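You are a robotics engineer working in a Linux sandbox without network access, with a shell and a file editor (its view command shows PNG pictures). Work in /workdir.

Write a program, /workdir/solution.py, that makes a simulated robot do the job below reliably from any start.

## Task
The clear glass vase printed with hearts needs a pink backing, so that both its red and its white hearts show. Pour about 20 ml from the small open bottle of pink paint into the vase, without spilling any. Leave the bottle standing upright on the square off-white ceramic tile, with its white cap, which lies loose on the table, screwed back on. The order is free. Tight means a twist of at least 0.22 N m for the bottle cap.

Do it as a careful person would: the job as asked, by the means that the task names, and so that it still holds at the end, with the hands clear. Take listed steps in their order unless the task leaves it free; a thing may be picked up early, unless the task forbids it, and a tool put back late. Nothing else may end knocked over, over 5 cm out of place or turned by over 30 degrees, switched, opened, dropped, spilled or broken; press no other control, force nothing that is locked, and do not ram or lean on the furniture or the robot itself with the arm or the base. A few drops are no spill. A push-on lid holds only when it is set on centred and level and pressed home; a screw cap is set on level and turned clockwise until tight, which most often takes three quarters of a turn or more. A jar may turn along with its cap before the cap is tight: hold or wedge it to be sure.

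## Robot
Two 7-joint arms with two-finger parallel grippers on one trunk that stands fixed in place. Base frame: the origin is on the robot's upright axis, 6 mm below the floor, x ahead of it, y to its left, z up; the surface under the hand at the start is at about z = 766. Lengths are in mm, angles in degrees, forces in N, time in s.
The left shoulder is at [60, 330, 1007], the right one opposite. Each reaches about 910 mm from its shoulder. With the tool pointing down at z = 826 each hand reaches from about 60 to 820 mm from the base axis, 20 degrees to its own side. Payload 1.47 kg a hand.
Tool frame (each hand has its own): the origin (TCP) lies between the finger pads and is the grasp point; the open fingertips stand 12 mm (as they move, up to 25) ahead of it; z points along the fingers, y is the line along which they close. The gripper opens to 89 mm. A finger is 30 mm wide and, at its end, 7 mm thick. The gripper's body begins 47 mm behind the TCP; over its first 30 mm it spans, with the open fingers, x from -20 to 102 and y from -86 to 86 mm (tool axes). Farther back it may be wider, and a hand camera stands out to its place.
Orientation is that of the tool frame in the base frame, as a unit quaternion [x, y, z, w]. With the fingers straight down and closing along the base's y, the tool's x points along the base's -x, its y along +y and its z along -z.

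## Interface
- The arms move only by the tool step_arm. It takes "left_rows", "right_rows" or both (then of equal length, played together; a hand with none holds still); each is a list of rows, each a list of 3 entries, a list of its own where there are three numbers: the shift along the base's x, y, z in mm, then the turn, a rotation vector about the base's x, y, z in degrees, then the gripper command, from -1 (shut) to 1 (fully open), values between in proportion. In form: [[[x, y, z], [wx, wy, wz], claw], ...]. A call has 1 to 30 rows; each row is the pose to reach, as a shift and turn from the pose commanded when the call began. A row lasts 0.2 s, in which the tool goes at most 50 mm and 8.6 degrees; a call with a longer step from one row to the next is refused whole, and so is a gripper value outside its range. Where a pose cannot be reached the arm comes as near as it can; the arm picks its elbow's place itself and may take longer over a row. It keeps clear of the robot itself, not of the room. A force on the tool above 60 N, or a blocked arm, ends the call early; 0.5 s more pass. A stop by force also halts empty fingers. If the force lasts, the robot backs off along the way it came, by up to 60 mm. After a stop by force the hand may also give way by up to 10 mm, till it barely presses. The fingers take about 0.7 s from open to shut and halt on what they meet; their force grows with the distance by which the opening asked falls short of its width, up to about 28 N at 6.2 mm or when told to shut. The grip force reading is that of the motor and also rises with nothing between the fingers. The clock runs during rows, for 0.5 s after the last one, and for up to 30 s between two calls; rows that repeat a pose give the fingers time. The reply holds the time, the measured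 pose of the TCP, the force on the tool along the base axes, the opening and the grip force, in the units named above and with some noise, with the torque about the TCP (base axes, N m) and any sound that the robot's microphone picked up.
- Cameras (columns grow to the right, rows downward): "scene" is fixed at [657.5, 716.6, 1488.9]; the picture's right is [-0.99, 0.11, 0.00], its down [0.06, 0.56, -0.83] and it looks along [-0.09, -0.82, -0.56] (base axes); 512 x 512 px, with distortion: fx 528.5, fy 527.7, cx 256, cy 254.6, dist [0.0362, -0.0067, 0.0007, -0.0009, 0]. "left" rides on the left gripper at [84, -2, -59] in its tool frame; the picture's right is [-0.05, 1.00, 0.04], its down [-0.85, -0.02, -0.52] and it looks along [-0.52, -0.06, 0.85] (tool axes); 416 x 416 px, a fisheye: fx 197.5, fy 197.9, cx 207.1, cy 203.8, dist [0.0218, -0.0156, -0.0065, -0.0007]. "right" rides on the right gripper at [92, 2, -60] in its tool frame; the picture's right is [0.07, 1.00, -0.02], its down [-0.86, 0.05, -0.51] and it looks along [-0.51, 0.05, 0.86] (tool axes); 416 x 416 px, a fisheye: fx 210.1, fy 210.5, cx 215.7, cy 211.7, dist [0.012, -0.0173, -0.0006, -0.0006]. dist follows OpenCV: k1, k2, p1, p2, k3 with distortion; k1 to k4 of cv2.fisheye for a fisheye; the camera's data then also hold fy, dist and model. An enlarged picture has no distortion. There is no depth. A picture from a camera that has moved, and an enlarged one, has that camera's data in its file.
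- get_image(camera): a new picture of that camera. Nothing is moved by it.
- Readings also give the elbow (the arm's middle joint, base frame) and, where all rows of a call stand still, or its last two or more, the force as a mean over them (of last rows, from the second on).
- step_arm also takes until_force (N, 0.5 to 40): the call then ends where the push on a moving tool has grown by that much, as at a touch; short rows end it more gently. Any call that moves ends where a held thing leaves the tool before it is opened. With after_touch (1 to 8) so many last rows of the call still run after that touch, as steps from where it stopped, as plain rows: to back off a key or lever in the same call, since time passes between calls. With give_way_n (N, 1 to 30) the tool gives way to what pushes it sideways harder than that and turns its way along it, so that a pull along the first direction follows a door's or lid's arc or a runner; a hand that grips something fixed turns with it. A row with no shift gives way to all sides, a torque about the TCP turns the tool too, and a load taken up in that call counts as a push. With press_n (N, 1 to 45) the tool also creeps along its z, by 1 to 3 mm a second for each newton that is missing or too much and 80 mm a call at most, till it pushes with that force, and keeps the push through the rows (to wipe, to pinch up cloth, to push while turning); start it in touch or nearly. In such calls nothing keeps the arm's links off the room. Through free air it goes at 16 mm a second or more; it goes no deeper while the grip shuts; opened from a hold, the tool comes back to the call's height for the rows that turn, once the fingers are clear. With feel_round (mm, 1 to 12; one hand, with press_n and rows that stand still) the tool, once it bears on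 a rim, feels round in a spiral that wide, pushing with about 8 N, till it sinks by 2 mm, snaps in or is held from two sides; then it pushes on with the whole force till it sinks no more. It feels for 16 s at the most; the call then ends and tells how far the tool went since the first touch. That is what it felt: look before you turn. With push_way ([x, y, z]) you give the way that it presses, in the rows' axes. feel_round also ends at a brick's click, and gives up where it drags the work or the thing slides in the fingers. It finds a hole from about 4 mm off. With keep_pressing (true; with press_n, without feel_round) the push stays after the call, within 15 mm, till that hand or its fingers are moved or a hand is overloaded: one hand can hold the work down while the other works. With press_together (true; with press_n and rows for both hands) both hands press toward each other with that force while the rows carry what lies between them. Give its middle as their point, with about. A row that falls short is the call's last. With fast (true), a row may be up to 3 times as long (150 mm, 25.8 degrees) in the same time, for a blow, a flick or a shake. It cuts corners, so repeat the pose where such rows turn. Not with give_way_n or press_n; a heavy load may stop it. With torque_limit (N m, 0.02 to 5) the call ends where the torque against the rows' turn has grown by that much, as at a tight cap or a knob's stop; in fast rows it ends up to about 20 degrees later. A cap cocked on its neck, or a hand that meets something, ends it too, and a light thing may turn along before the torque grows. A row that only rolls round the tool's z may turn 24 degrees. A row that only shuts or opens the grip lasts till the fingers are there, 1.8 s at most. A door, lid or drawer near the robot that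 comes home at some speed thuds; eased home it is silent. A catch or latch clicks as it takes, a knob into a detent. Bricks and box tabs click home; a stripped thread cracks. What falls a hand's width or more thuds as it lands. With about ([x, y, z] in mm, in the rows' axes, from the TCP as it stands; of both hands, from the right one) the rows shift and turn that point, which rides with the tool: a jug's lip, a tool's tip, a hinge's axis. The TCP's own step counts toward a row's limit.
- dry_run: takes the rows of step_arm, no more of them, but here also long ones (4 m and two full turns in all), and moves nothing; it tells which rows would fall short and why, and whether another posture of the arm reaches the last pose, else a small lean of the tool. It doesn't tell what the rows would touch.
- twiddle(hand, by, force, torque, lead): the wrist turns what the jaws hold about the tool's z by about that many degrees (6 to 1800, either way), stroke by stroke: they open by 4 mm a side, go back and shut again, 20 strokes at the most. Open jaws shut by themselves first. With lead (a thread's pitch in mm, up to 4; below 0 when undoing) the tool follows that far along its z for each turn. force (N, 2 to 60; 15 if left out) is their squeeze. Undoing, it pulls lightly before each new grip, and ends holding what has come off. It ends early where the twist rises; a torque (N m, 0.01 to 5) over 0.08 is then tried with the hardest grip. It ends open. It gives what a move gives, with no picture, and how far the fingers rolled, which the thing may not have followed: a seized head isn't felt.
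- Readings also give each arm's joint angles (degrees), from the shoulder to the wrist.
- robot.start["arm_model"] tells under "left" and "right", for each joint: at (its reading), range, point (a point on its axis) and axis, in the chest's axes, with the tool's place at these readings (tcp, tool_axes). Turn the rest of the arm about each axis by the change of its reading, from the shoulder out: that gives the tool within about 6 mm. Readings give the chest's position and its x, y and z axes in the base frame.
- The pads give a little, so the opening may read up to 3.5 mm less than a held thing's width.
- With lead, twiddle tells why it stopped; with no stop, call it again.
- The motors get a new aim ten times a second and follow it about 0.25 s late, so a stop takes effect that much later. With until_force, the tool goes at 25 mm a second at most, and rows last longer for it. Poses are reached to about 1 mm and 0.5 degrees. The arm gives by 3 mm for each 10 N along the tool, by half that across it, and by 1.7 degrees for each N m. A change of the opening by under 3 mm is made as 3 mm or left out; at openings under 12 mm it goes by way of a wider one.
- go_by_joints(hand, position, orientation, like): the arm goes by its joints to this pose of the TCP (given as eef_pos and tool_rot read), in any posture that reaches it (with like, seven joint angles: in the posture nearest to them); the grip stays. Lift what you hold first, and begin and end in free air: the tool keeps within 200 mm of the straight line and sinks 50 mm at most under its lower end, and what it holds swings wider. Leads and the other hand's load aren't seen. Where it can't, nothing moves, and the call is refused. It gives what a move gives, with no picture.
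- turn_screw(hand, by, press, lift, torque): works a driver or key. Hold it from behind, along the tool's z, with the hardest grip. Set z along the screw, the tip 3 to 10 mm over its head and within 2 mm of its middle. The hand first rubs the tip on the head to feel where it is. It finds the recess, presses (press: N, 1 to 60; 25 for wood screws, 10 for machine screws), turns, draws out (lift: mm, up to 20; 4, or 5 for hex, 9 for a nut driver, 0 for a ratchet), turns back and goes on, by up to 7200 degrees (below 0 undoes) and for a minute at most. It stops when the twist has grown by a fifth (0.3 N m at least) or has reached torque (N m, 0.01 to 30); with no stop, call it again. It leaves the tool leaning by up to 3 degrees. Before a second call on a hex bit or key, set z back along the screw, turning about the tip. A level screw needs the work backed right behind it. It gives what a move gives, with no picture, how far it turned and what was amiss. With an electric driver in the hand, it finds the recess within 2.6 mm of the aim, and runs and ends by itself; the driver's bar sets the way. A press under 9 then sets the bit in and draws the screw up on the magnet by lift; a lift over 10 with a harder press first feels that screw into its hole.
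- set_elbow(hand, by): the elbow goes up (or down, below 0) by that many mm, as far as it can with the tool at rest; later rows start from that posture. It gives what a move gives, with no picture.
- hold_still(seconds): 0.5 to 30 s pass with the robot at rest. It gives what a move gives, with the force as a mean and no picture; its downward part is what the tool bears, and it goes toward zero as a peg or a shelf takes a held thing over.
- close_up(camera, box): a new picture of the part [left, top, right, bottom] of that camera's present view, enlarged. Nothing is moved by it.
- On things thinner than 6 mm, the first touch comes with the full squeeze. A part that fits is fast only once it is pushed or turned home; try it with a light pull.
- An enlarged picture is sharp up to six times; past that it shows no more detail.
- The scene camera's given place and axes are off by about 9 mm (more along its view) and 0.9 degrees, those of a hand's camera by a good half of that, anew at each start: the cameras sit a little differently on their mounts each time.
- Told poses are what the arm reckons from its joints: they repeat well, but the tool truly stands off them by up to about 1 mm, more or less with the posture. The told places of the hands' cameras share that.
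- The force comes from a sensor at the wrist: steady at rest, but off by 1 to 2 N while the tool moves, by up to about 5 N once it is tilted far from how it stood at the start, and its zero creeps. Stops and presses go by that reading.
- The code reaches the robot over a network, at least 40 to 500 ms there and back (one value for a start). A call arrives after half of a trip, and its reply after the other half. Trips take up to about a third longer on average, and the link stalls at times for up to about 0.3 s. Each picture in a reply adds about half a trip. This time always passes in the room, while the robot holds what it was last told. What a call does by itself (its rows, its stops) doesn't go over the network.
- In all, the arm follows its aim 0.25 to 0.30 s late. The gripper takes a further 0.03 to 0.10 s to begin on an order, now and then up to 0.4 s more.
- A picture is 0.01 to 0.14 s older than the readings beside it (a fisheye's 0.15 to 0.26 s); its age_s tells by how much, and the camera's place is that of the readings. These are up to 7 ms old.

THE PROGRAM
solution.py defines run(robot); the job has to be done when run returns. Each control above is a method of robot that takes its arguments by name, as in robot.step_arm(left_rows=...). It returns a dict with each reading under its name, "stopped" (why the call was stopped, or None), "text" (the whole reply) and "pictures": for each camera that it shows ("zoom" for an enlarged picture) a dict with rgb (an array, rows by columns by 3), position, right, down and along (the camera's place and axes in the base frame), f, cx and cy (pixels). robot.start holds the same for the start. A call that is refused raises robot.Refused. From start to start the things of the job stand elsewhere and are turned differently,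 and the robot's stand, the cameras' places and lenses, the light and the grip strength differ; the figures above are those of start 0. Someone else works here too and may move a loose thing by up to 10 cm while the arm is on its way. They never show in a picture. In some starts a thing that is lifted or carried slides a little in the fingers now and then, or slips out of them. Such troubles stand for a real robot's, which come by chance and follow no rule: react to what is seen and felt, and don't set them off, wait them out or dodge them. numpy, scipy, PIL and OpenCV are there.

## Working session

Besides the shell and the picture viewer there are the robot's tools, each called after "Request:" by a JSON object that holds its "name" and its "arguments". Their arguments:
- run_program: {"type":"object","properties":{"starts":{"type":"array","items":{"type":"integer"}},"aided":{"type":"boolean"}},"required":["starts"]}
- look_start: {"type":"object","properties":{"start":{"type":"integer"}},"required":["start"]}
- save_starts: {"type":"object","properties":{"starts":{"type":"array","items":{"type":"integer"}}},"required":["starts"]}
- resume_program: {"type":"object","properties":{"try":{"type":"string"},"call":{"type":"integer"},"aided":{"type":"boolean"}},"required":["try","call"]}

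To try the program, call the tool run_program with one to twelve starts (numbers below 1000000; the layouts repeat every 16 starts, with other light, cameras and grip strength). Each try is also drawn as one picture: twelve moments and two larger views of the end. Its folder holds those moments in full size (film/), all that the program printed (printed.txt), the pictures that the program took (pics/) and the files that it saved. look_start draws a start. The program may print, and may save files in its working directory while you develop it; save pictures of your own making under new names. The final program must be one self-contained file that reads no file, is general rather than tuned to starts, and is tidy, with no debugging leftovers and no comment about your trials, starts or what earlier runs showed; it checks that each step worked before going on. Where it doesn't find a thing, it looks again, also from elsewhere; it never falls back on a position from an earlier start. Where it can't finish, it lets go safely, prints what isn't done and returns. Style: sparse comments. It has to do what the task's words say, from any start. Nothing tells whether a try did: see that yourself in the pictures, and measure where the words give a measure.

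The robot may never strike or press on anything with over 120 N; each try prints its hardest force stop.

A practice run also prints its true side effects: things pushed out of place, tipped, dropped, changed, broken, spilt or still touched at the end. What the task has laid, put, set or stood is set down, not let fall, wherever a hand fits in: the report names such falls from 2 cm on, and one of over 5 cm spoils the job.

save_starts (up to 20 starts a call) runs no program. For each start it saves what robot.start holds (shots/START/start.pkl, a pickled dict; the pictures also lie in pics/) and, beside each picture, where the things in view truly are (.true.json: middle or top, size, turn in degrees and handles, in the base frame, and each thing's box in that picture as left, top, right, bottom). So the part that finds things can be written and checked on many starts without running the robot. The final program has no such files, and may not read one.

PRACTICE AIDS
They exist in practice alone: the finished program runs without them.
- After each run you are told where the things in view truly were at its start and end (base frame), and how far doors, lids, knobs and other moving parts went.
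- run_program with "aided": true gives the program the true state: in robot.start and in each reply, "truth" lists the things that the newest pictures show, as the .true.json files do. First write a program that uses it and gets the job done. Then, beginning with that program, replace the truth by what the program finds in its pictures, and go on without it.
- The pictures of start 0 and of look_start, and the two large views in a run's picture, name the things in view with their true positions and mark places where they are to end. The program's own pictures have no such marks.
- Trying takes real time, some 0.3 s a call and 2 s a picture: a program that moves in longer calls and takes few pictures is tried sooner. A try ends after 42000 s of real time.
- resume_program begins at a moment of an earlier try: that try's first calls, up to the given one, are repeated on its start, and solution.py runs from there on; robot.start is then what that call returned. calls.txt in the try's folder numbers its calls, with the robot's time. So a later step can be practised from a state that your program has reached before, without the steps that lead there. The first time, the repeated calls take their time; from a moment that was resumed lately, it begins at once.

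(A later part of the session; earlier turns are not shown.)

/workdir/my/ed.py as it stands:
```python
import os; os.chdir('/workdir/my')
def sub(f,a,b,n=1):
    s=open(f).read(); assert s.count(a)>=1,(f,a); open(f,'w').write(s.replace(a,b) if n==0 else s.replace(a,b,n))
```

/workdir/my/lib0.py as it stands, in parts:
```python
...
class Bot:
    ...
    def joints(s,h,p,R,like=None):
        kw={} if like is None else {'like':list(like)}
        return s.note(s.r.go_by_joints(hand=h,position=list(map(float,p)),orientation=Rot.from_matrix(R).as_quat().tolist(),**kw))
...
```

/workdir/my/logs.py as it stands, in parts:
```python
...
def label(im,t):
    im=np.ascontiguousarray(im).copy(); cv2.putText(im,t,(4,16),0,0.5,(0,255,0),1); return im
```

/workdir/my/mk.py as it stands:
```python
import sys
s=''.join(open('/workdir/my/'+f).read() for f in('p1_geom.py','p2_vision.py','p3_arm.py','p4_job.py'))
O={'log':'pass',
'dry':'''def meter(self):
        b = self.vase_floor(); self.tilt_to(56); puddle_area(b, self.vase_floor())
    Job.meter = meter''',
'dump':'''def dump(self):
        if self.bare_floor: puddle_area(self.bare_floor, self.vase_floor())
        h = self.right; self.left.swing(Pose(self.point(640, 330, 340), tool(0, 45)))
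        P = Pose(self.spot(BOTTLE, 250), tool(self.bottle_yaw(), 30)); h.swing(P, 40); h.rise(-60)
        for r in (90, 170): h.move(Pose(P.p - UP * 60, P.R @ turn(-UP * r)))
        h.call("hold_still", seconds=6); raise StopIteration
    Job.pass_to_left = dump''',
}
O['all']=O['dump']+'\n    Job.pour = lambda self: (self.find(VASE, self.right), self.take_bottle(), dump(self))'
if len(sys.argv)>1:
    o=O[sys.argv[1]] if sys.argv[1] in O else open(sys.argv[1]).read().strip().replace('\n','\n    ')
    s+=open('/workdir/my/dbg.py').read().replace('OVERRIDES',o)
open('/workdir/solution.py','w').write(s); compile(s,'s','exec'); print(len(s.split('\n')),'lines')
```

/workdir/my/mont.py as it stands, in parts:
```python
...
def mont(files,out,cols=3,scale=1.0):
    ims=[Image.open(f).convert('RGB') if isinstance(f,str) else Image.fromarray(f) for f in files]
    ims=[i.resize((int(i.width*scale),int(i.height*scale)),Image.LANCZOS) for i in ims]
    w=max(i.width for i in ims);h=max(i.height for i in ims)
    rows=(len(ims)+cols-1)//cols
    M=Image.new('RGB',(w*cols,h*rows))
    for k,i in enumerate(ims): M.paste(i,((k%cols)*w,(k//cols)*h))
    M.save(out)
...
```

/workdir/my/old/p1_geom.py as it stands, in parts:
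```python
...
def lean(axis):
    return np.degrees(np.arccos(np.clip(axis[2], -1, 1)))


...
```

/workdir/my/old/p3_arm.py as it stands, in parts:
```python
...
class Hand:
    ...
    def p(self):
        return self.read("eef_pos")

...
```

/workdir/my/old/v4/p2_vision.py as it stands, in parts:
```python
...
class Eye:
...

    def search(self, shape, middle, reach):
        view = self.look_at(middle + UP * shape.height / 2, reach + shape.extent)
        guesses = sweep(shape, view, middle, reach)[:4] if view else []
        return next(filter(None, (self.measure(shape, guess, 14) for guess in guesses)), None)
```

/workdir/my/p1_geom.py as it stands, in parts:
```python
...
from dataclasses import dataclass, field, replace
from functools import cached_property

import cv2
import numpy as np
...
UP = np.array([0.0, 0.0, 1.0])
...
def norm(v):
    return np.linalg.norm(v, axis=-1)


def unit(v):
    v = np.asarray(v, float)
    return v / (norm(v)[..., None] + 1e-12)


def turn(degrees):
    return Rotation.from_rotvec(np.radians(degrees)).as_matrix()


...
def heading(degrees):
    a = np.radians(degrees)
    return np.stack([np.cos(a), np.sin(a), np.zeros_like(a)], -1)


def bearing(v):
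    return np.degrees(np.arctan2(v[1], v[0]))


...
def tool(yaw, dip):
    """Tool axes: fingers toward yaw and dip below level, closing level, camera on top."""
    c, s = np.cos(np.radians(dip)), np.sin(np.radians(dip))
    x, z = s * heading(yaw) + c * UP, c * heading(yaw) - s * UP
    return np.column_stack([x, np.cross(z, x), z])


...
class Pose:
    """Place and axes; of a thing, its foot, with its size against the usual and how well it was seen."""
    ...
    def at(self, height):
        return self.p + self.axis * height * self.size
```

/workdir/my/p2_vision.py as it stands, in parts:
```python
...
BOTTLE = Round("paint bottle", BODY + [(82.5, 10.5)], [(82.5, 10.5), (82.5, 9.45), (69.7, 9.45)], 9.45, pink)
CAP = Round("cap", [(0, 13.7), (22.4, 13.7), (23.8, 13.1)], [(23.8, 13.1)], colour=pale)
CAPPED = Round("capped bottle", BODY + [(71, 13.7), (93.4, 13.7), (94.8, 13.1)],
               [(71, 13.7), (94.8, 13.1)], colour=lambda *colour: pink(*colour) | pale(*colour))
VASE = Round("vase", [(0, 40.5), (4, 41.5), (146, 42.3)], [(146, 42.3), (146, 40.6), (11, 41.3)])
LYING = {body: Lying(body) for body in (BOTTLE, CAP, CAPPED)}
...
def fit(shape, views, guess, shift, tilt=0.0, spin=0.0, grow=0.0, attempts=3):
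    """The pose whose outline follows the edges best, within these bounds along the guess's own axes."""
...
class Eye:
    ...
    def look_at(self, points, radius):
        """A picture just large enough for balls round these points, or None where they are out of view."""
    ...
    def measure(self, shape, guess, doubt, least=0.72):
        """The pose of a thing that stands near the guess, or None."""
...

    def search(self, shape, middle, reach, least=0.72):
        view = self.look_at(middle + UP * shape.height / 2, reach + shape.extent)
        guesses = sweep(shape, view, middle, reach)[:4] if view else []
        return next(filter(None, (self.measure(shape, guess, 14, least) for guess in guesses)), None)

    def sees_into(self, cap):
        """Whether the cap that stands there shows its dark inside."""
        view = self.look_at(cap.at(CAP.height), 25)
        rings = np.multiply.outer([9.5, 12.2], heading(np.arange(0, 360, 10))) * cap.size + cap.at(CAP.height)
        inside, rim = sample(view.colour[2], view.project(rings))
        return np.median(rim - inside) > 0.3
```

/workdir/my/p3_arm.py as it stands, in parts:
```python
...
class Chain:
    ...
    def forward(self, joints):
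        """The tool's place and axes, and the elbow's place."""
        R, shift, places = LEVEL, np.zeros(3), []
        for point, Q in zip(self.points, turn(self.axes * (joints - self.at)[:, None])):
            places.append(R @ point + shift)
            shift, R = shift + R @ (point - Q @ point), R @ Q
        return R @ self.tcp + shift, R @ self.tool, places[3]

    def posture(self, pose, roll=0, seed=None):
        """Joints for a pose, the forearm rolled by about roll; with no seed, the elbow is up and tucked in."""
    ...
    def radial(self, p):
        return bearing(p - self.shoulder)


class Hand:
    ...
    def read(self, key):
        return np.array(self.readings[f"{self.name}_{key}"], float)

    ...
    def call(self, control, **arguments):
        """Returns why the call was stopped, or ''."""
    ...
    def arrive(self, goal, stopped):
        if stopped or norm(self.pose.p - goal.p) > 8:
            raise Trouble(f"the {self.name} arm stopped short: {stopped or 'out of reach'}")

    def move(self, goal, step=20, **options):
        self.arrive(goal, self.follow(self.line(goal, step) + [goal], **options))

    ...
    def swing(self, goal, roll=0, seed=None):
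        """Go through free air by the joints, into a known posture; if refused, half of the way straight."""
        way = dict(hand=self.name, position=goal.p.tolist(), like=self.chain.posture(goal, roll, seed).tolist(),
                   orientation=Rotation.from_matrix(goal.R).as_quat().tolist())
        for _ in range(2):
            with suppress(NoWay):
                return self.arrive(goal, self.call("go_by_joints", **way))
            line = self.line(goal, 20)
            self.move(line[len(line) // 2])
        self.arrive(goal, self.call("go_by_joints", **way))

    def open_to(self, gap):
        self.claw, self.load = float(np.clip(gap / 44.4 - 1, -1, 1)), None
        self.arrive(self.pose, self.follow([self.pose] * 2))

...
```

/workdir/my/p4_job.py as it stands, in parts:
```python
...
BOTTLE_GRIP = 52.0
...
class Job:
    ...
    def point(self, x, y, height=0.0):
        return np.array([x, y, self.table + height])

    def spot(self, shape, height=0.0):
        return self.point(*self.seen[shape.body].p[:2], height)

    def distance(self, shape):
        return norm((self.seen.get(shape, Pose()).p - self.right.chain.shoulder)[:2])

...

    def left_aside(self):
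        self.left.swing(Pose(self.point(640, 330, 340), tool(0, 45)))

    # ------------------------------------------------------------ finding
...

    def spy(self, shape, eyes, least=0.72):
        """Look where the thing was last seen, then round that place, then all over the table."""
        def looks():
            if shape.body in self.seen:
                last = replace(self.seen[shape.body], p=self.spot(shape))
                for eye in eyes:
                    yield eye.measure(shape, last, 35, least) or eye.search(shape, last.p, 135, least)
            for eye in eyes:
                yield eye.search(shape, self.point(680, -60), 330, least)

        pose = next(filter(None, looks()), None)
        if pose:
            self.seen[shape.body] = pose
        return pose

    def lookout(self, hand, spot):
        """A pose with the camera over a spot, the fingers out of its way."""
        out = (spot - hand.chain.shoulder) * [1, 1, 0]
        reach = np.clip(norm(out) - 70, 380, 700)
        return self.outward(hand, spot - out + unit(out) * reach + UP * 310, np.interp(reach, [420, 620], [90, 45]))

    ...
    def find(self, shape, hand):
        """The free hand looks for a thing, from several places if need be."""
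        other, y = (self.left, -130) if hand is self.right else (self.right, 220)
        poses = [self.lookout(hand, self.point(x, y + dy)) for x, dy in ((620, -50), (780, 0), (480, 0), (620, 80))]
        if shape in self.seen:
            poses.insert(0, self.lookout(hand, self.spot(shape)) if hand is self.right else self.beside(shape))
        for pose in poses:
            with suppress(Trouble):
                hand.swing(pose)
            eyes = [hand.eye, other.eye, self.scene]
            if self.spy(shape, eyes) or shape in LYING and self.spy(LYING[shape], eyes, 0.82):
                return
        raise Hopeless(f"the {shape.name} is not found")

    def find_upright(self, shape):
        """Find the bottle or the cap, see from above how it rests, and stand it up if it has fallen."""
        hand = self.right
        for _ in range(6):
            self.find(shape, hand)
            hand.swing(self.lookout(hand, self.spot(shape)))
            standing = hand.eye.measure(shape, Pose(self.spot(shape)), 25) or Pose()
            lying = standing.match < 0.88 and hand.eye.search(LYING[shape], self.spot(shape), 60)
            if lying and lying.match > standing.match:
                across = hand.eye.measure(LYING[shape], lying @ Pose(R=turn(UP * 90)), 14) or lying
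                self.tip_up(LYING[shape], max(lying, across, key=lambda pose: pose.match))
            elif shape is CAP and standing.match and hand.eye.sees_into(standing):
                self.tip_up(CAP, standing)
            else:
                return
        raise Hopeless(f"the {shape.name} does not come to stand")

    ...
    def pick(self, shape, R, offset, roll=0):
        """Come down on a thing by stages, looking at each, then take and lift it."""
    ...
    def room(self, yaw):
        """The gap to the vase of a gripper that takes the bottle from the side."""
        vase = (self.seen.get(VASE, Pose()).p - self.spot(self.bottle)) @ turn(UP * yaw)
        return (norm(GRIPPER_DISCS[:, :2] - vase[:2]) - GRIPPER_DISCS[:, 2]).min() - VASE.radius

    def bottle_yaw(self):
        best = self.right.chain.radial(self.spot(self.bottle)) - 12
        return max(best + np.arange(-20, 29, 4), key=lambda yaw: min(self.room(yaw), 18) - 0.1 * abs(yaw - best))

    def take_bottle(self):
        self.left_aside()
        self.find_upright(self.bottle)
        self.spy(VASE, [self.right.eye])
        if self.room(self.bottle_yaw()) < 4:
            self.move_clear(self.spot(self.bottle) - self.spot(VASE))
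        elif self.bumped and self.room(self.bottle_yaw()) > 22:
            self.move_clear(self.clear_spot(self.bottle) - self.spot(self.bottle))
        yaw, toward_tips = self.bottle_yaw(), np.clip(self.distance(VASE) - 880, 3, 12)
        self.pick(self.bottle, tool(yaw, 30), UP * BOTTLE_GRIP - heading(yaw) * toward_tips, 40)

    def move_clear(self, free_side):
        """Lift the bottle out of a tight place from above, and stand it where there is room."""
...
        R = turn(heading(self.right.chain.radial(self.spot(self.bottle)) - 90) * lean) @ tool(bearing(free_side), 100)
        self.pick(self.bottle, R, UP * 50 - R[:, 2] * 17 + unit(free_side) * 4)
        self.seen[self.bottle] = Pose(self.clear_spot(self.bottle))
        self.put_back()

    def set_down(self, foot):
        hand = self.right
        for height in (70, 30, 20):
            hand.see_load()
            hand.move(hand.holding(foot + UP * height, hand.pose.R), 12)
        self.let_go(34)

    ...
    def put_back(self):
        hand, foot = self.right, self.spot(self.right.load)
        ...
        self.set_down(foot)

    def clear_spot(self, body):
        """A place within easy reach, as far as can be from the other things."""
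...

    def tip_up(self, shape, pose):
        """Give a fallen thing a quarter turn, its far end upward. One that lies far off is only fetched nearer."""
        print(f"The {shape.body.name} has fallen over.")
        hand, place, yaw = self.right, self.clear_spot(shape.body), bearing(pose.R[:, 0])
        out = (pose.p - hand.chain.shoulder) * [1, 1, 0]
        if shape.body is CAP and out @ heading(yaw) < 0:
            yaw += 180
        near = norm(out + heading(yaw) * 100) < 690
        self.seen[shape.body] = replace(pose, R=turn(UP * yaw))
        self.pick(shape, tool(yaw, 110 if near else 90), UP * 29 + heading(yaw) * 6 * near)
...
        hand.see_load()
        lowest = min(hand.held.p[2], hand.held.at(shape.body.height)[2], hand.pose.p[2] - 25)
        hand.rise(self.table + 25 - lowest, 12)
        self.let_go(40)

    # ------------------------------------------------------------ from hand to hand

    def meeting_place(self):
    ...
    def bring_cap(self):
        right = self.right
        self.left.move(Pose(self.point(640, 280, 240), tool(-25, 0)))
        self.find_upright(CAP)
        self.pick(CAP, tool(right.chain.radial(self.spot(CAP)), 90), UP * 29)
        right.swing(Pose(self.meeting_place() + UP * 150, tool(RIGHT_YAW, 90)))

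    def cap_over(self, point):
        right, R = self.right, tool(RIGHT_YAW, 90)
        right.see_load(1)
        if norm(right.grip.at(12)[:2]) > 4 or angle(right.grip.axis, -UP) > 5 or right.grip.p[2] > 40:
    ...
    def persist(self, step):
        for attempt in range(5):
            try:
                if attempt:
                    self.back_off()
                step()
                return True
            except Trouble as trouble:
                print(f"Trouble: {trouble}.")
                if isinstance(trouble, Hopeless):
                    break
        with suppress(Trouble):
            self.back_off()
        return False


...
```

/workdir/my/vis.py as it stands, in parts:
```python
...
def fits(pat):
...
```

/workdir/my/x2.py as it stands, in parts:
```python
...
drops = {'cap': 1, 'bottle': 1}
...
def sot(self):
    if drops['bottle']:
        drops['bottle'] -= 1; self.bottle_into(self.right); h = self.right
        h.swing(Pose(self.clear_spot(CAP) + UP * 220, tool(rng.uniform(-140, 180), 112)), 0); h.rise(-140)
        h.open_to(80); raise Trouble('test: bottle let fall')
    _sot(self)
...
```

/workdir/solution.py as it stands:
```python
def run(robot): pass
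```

Request:
{"name": "resume_program", "arguments": {"try": "024_start6", "call": 205}}

```text
start 6: the program ran to its end; ended at 342 s after 0 calls; force stops 0; side effects: paint pink tipped; paint pink is still touched; picture: runs/025_start6/film.png
truly, at the start (base frame, mm): paint bottle middle [665.0, -43.0, 809.0], turned -142.0 degrees; heart print vase middle [812.0, 54.0, 840.0], turned -101.0 degrees; ceramic tile middle [536.0, -11.0, 770.0], turned 176.0 degrees; bottle cap middle [500.0, -146.0, 779.0], turned -109.0 degrees; string art plaque middle [655.0, -358.0, 930.0], turned 158.0 degrees
truly, at the end (base frame, mm): paint bottle middle [568.0, -180.0, 962.0], turned -161.0 degrees; heart print vase middle [812.0, 54.0, 840.0], turned -101.0 degrees; ceramic tile middle [536.0, -11.0, 770.0], turned 176.0 degrees; bottle cap middle [617.0, -143.0, 781.0], turned -73.0 degrees; string art plaque middle [655.0, -358.0, 930.0], turned 158.0 degrees; butterfly box flap middle [691.0, -323.0, 823.0], turned to -0.0 degrees (shut 0.0, open 95.0); butterfly box lid middle [672.0, -395.0, 853.0], turned to -0.0 degrees (shut 0.0, open 115.0); paint brush middle [715.0, -289.0, 771.0], turned -6.0 degrees; teaspoon middle [644.0, 288.0, 774.0], turned 0.0 degrees; butterfly box middle [672.0, -393.0, 809.0], turned 165.0 degrees; white paper sheet middle [665.0, 423.0, 768.0], its own corners [[516.0, 517.0, 768.0], [537.0, 302.0, 768.0], [815.0, 329.0, 768.0], [794.0, 544.0, 768.0]], 100% lying open; gem bowl middle [798.0, 221.0, 807.0], turned -71.0 degrees; round bead case middle [843.0, -428.0, 909.0], turned -87.0 degrees; bead case lid middle [845.0, -453.0, 928.0], turned to -0.0 degrees (shut 0.0, open 130.0);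 paint dish middle [898.0, 334.0, 781.0], turned -94.0 degrees; sponge middle [611.0, 616.0, 784.0]
truly, parts that move: butterfly box flap turns from 0 (shut) to 95 (open) degrees: -0 at the start, -0 to -0 on the way, -0 at the end; butterfly box lid turns from 0 (shut) to 115 (open) degrees: -0 at the start, -0 to -0 on the way, -0 at the end; bead case lid turns from 0 (shut) to 130 (open) degrees: -0 at the start, -0 to -0 on the way, -0 at the end; rose print box flap turns from 0 (shut) to 95 (open) degrees: 0 at the start, 0 to 0 on the way, 0 at the end
```

```bash
cd /workdir/my && ls ../runs/024_start6 ../runs/024_start6/pics | tail -8; python - <<'E'
from vis import *
fs=sorted(glob.glob('/workdir/runs/024_start6/film/*'))
ims=[cv2.imread(f)[...,::-1].copy() for f in fs[9:12]]; print(ims[0].shape)
ims=[cv2.resize(i[:,(i.shape[1]-i.shape[0])//2:][:,:i.shape[0]],(416,416)) for i in ims]
ims+=[label(cv2.resize(e['v'].rgb,(416,416)),str(e['n'])) for e in fits('024_start6') if e['n'] in (53,183,186,194,198) or e['n']>205 and norm(e['pose'].p[:2]-[581,-147])<50][:9]
mont(ims,'a.png',4,0.9)
E
```

```text
327_zoom.json
327_zoom.png
328_zoom.json
328_zoom.png
329_zoom.json
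329_zoom.png
330_zoom.json
330_zoom.png
(400, 640, 3)
```

View /workdir/my/a.png

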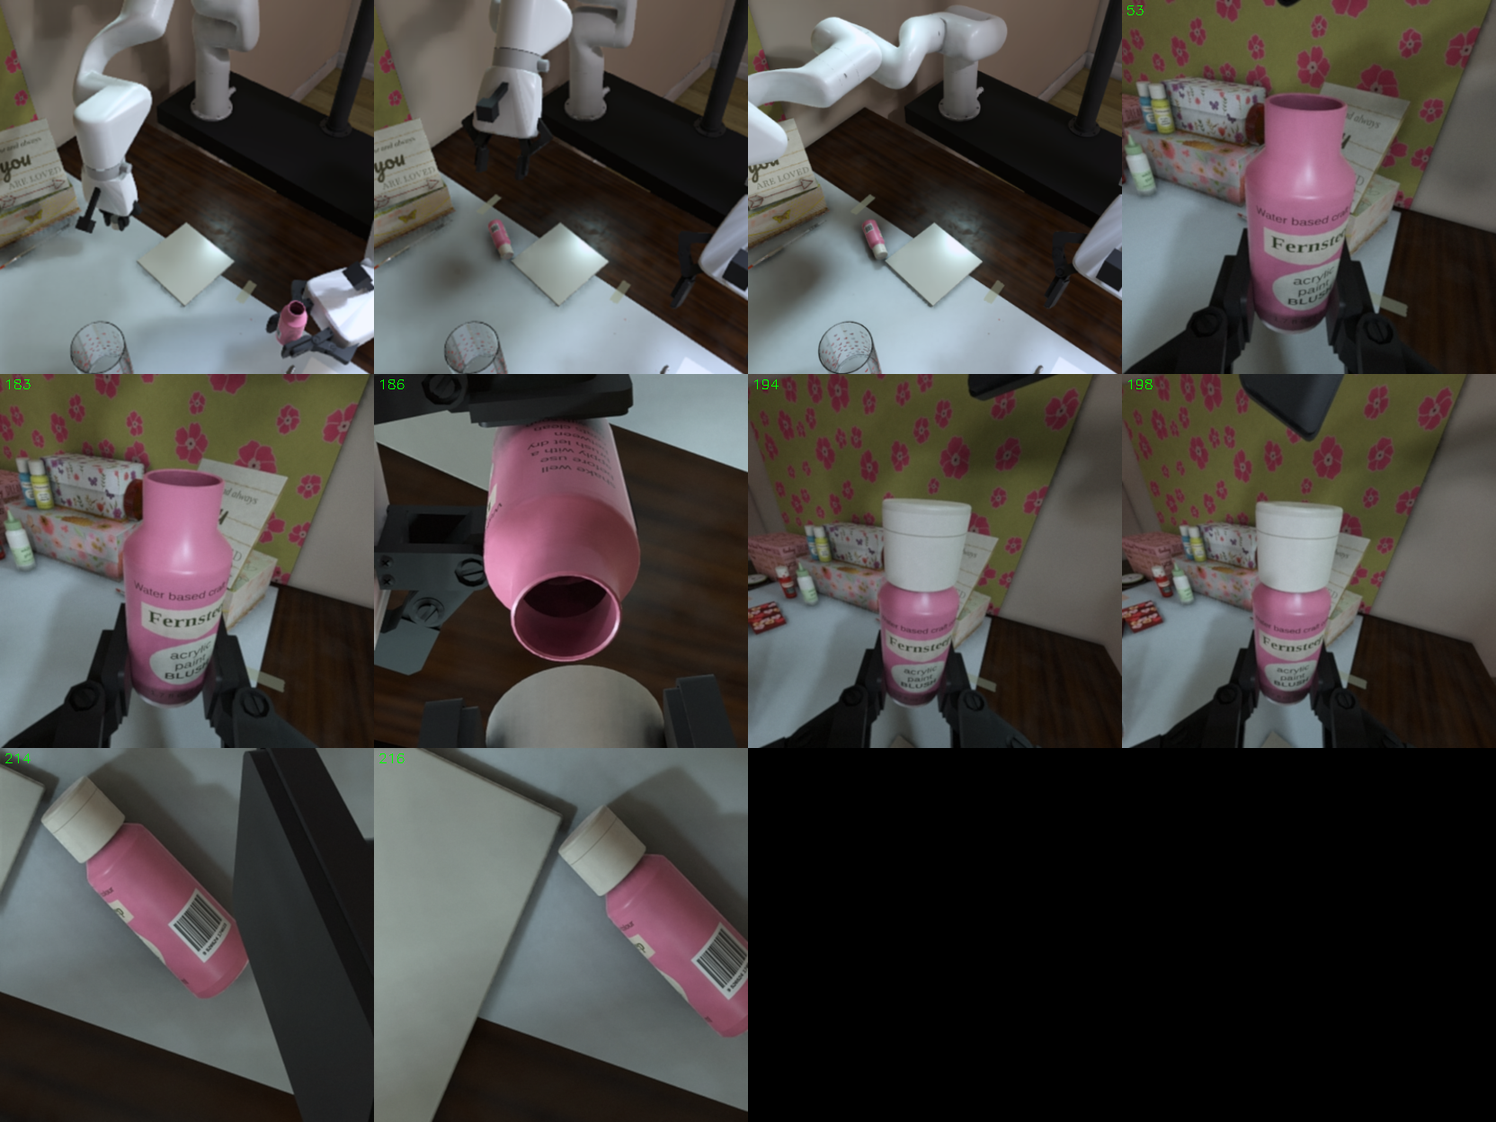

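```bash
cd /workdir/my && cat > edit6.py <<'E'
from ed import sub
import re
G,V,A,J='p1_geom.py','p2_vision.py','p3_arm.py','p4_job.py'
sub(G,'from functools import cached_property\n','from functools import cached_property\nfrom itertools import product\n')
sub(V,'def search(self, shape, middle, reach, least=0.72):','def search(self, shape, middle, reach):')
sub(V,'self.measure(shape, guess, 14, least) for','self.measure(shape, guess, 14) for')
sub(V,'''        view = self.look_at(cap.at(CAP.height), 25)
''','''        view = self.look_at(cap.at(CAP.height), 30)
        cap = fit(CAP, [view], cap, [8, 8, 0])
''')
s=open(J).read()
a=s.index('    def spy('); b=s.index('    def lookout(')
s=s[:a]+'''    def looks(self, shape, eyes, stances):
        """What is seen where the thing last was, then round that place, then all over the table."""
        areas = [(self.point(680, -60), 330)]
        if shape in self.seen:
            areas.insert(0, (self.spot(shape), 135))
            yield eyes[0].measure(shape, replace(self.seen[shape], p=self.spot(shape)), 35)
        for area, eye, stance in product(areas, eyes, stances):
            yield eye.search(stance, *area)

    def spy(self, shape, eyes, may_lie=False):
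        """Note where the thing is. A small one has look-alikes, so it takes a good match to end the search."""
        best, (enough, reach) = Pose(), (0.85, 880) if shape in LYING else (0, 1000)
        for pose in filter(None, self.looks(shape, eyes, [shape, LYING[shape]] if may_lie else [shape])):
            if pose.match > best.match and norm((pose.p - self.right.chain.shoulder)[:2]) < reach:
                best = self.seen[shape] = pose
            if best.match > enough:
                break
        return best.match > 0

'''+s[b:]
open(J,'w').write(s)
sub(J,'''            eyes = [hand.eye, other.eye, self.scene]
            if self.spy(shape, eyes) or shape in LYING and self.spy(LYING[shape], eyes, 0.82):
''','''            if self.spy(shape, [hand.eye, self.scene] + [other.eye] * (other.load is not BOTTLE or other is self.right),
                        shape in LYING):
''')
sub(J,'''            if self.spy(shape, [hand.eye, self.scene] + [other.eye] * (other.load is not BOTTLE or other is self.right),
                        shape in LYING):
''','''            if self.spy(shape, [hand.eye, other.eye, self.scene], shape in LYING):
''')
sub(J,'''        near = norm(out + heading(yaw) * 100) < 690
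        self.seen[shape.body] = replace(pose, R=turn(UP * yaw))
        self.pick(shape, tool(yaw, 110 if near else 90), UP * 29 + heading(yaw) * 6 * near)
        hand.swing(Pose(place + UP * 200, tool(hand.chain.radial(place), 30 if near else 90)))
''','''        self.seen[shape.body] = replace(pose, R=turn(UP * yaw))
        if self.bumped:
            take, put = tool(yaw + 180, 90), tool(radial - 150, 90)
        elif norm(out + heading(yaw) * 100) > 690:
            take, put = self.lean(shape.body) @ tool(yaw, 90), tool(radial, 90)
        else:
            take, put = tool(yaw, 110), tool(radial, 30)
        self.pick(shape, take, UP * 12.5 - take[:, 2] * 17)
        hand.swing(Pose(place + UP * 200, put))
''')
sub(J,'''        out = (pose.p - hand.chain.shoulder) * [1, 1, 0]
        if shape.body''','''        out, radial = (pose.p - hand.chain.shoulder) * [1, 1, 0], hand.chain.radial(place)
        if shape.body''')
sub(J,'''"""Give a fallen thing a quarter turn, its far end upward. One that lies far off is only fetched nearer."""''','''"""Give a fallen thing a quarter turn, its far end upward. One that lies awkwardly is only laid straight."""''')
sub(J,'''        lean = np.interp(self.distance(self.bottle), [650, 760], [0, 22])
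        R = turn(heading(self.right.chain.radial(self.spot(self.bottle)) - 90) * lean) @ tool(bearing(free_side), 100)
''','''        R = self.lean(self.bottle) @ tool(bearing(free_side), 100)
''')
sub(J,'''    def left_aside(self):
        self.left.swing(Pose(self.point(640, 330, 340), tool(0, 45)))
''','''    def lean(self, shape):
        """The turn that lets the right hand, pointing down, reach a thing far off."""
        across = heading(self.right.chain.radial(self.spot(shape)) - 90)
        return turn(across * np.interp(self.distance(shape), [650, 800], [0, 30]))

    def left_aside(self):
        if self.left.load:
            self.left.move(Pose(self.point(640, 280, 240), tool(-25, 0)))
        else:
            self.left.swing(Pose(self.point(640, 330, 340), tool(0, 45)))
''')
sub(J,'''        self.left.move(Pose(self.point(640, 280, 240), tool(-25, 0)))
        self.find_upright(CAP)
        self.pick(CAP, tool(right.chain.radial(self.spot(CAP)), 90), UP * 29)
''','''        self.find_upright(CAP)
        if self.distance(CAP) > 670:
            self.move_clear(CAP, self.spot(CAP) - right.chain.shoulder)
        elif self.bumped:
            self.move_clear(CAP, self.clear_spot(CAP) - self.spot(CAP))
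        self.pick(CAP, tool(right.chain.radial(self.spot(CAP)), 90), UP * 29)
''')
sub(J,'''        self.left_aside()
        self.find_upright(self.bottle)''','''        self.find_upright(self.bottle)''')
sub(J,'''        hand = self.right
        for _ in range(6):''','''        hand = self.right
        self.left_aside()
        for _ in range(6):''')
sub(J,'''self.bottle_yaw()
        hand.swing(''','''self.bottle_yaw()
        self.left_aside()
        hand.swing(''')
sub(J,'''            self.left_aside()
            self.put_back()
''','''            self.put_back()
''')
sub(J,'for attempt in range(5)','for attempt in range(7)')
sub(A,'''        way = dict(hand=self.name, position=goal.p.tolist(), like=self.chain.posture(goal, roll, seed).tolist(),
                   orientation=Rotation.from_matrix(goal.R).as_quat().tolist())
        for _ in range(2):
            with suppress(NoWay):
                return self.arrive(goal, self.call("go_by_joints", **way))
            line = self.line(goal, 20)
            self.move(line[len(line) // 2])
        self.arrive(goal, self.call("go_by_joints", **way))
''','''        joints, quaternion = self.chain.posture(goal, roll, seed), Rotation.from_matrix(goal.R).as_quat()
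        way = dict(hand=self.name, position=goal.p.tolist(), orientation=quaternion.tolist(), like=joints.tolist())
        for last in (norm(self.chain.forward(joints)[0] - goal.p) > 10, False, True):
            try:
                self.arrive(goal, self.call("go_by_joints", **way))
                break
            except NoWay:
                if last:
                    raise
            line = self.line(goal, 20)
            self.move(line[len(line) // 2])
        self.call("hold_still", seconds=0.5)
''')
E
python edit6.py; sed -n '/def take_bottle/,/def set_down/p;/def put_back/,/from hand to hand/p' p4_job.py
```

```text
    def take_bottle(self):
        self.find_upright(self.bottle)
        self.spy(VASE, [self.right.eye])
        if self.room(self.bottle_yaw()) < 4:
            self.move_clear(self.spot(self.bottle) - self.spot(VASE))
        elif self.bumped and self.room(self.bottle_yaw()) > 22:
            self.move_clear(self.clear_spot(self.bottle) - self.spot(self.bottle))
        yaw, toward_tips = self.bottle_yaw(), np.clip(self.distance(VASE) - 880, 3, 12)
        self.pick(self.bottle, tool(yaw, 30), UP * BOTTLE_GRIP - heading(yaw) * toward_tips, 40)

    def move_clear(self, free_side):
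        """Lift the bottle out of a tight place from above, and stand it where there is room."""
        R = self.lean(self.bottle) @ tool(bearing(free_side), 100)
        self.pick(self.bottle, R, UP * 50 - R[:, 2] * 17 + unit(free_side) * 4)
        self.seen[self.bottle] = Pose(self.clear_spot(self.bottle))
        self.put_back()

    def set_down(self, foot):
    def put_back(self):
        hand, foot = self.right, self.spot(self.right.load)
        dip = angle(hand.grip.axis) - 90
        yaw = hand.chain.radial(foot) if hand.load is CAP else self.bottle_yaw()
        self.left_aside()
        hand.swing(hand.holding(foot + UP * 200, tool(yaw, dip)), 40 * (dip < 45))
        self.set_down(foot)

    def clear_spot(self, body):
        """A place within easy reach, as far as can be from the other things."""
        others = [shape for shape in (VASE, TILE, CAP) if shape in self.seen and shape is not body]
        places = self.point(*self.right.chain.shoulder[:2]) + heading(np.arange(18.0, 46, 3)) * 545
        return max(places, key=lambda p: min([60] + [norm(p - self.spot(shape)) - shape.extent for shape in others]))

    def tip_up(self, shape, pose):
        """Give a fallen thing a quarter turn, its far end upward. One that lies awkwardly is only laid straight."""
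        print(f"The {shape.body.name} has fallen over.")
        hand, place, yaw = self.right, self.clear_spot(shape.body), bearing(pose.R[:, 0])
        out, radial = (pose.p - hand.chain.shoulder) * [1, 1, 0], hand.chain.radial(place)
        if shape.body is CAP and out @ heading(yaw) < 0:
            yaw += 180
        self.seen[shape.body] = replace(pose, R=turn(UP * yaw))
        if self.bumped:
            take, put = tool(yaw + 180, 90), tool(radial - 150, 90)
        elif norm(out + heading(yaw) * 100) > 690:
            take, put = self.lean(shape.body) @ tool(yaw, 90), tool(radial, 90)
        else:
            take, put = tool(yaw, 110), tool(radial, 30)
        self.pick(shape, take, UP * 12.5 - take[:, 2] * 17)
        hand.swing(Pose(place + UP * 200, put))
        hand.see_load()
        lowest = min(hand.held.p[2], hand.held.at(shape.body.height)[2], hand.pose.p[2] - 25)
        hand.rise(self.table + 25 - lowest, 12)
        self.let_go(40)

    # ------------------------------------------------------------ from hand to hand
```

```bash
cd /workdir/my && cat > edit7.py <<'E'
from ed import sub
J='p4_job.py'
s=open(J).read()
a=s.index('    def lean('); b=s.index('    def left_aside(')
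s=s[:a]+s[b:]
a=s.index('    def take_bottle('); b=s.index('    def set_down(')
s=s[:a]+'''    def take_bottle(self):
        self.find_upright(self.bottle)
        self.spy(VASE, [self.right.eye])
        if self.room(self.bottle_yaw()) < (22 if self.bumped else 4):
            self.move_clear(self.bottle, self.spot(self.bottle) - self.spot(VASE))
        elif self.bumped:
            self.move_clear(self.bottle, self.clear_spot(self.bottle) - self.spot(self.bottle))
        yaw, toward_tips = self.bottle_yaw(), np.clip(self.distance(VASE) - 880, 3, 12)
        self.pick(self.bottle, tool(yaw, 30), UP * BOTTLE_GRIP - heading(yaw) * toward_tips, 40)

    def move_clear(self, shape, free_side, dip=100):
        """Lift a thing out of an awkward place from above, and stand it where there is room."""
        lean = heading(self.right.chain.radial(self.spot(shape)) - 90) * max(self.distance(shape) - 650, 0) / 5
        R = turn(lean) @ tool(bearing(free_side), dip)
        self.pick(shape, R, UP * 0.6 * shape.height - R[:, 2] * 17 + unit(free_side) * 4)
        self.seen[shape] = Pose(self.clear_spot(shape))
        self.put_back()

'''+s[b:]
open(J,'w').write(s)
sub(J,'self.lean(shape.body) @ tool(yaw, 90)','tool(yaw, 90)')
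sub(J,'self.move_clear(CAP, self.spot(CAP) - right.chain.shoulder)','self.move_clear(CAP, heading(right.chain.radial(self.spot(CAP))), 80)')
sub('x2.py',"        h.open_to(80); raise","        h.open_to(80); raise")
sub('x2.py',"    if drops['bottle']:","    if drops['bottle'] and self.bottle is CAPPED:")
E
python edit7.py; python mk.py x2.py; python -m pyflakes ../solution.py 2>&1 | head
```

```text
1173 lines
python3.13: No module named pyflakes
```

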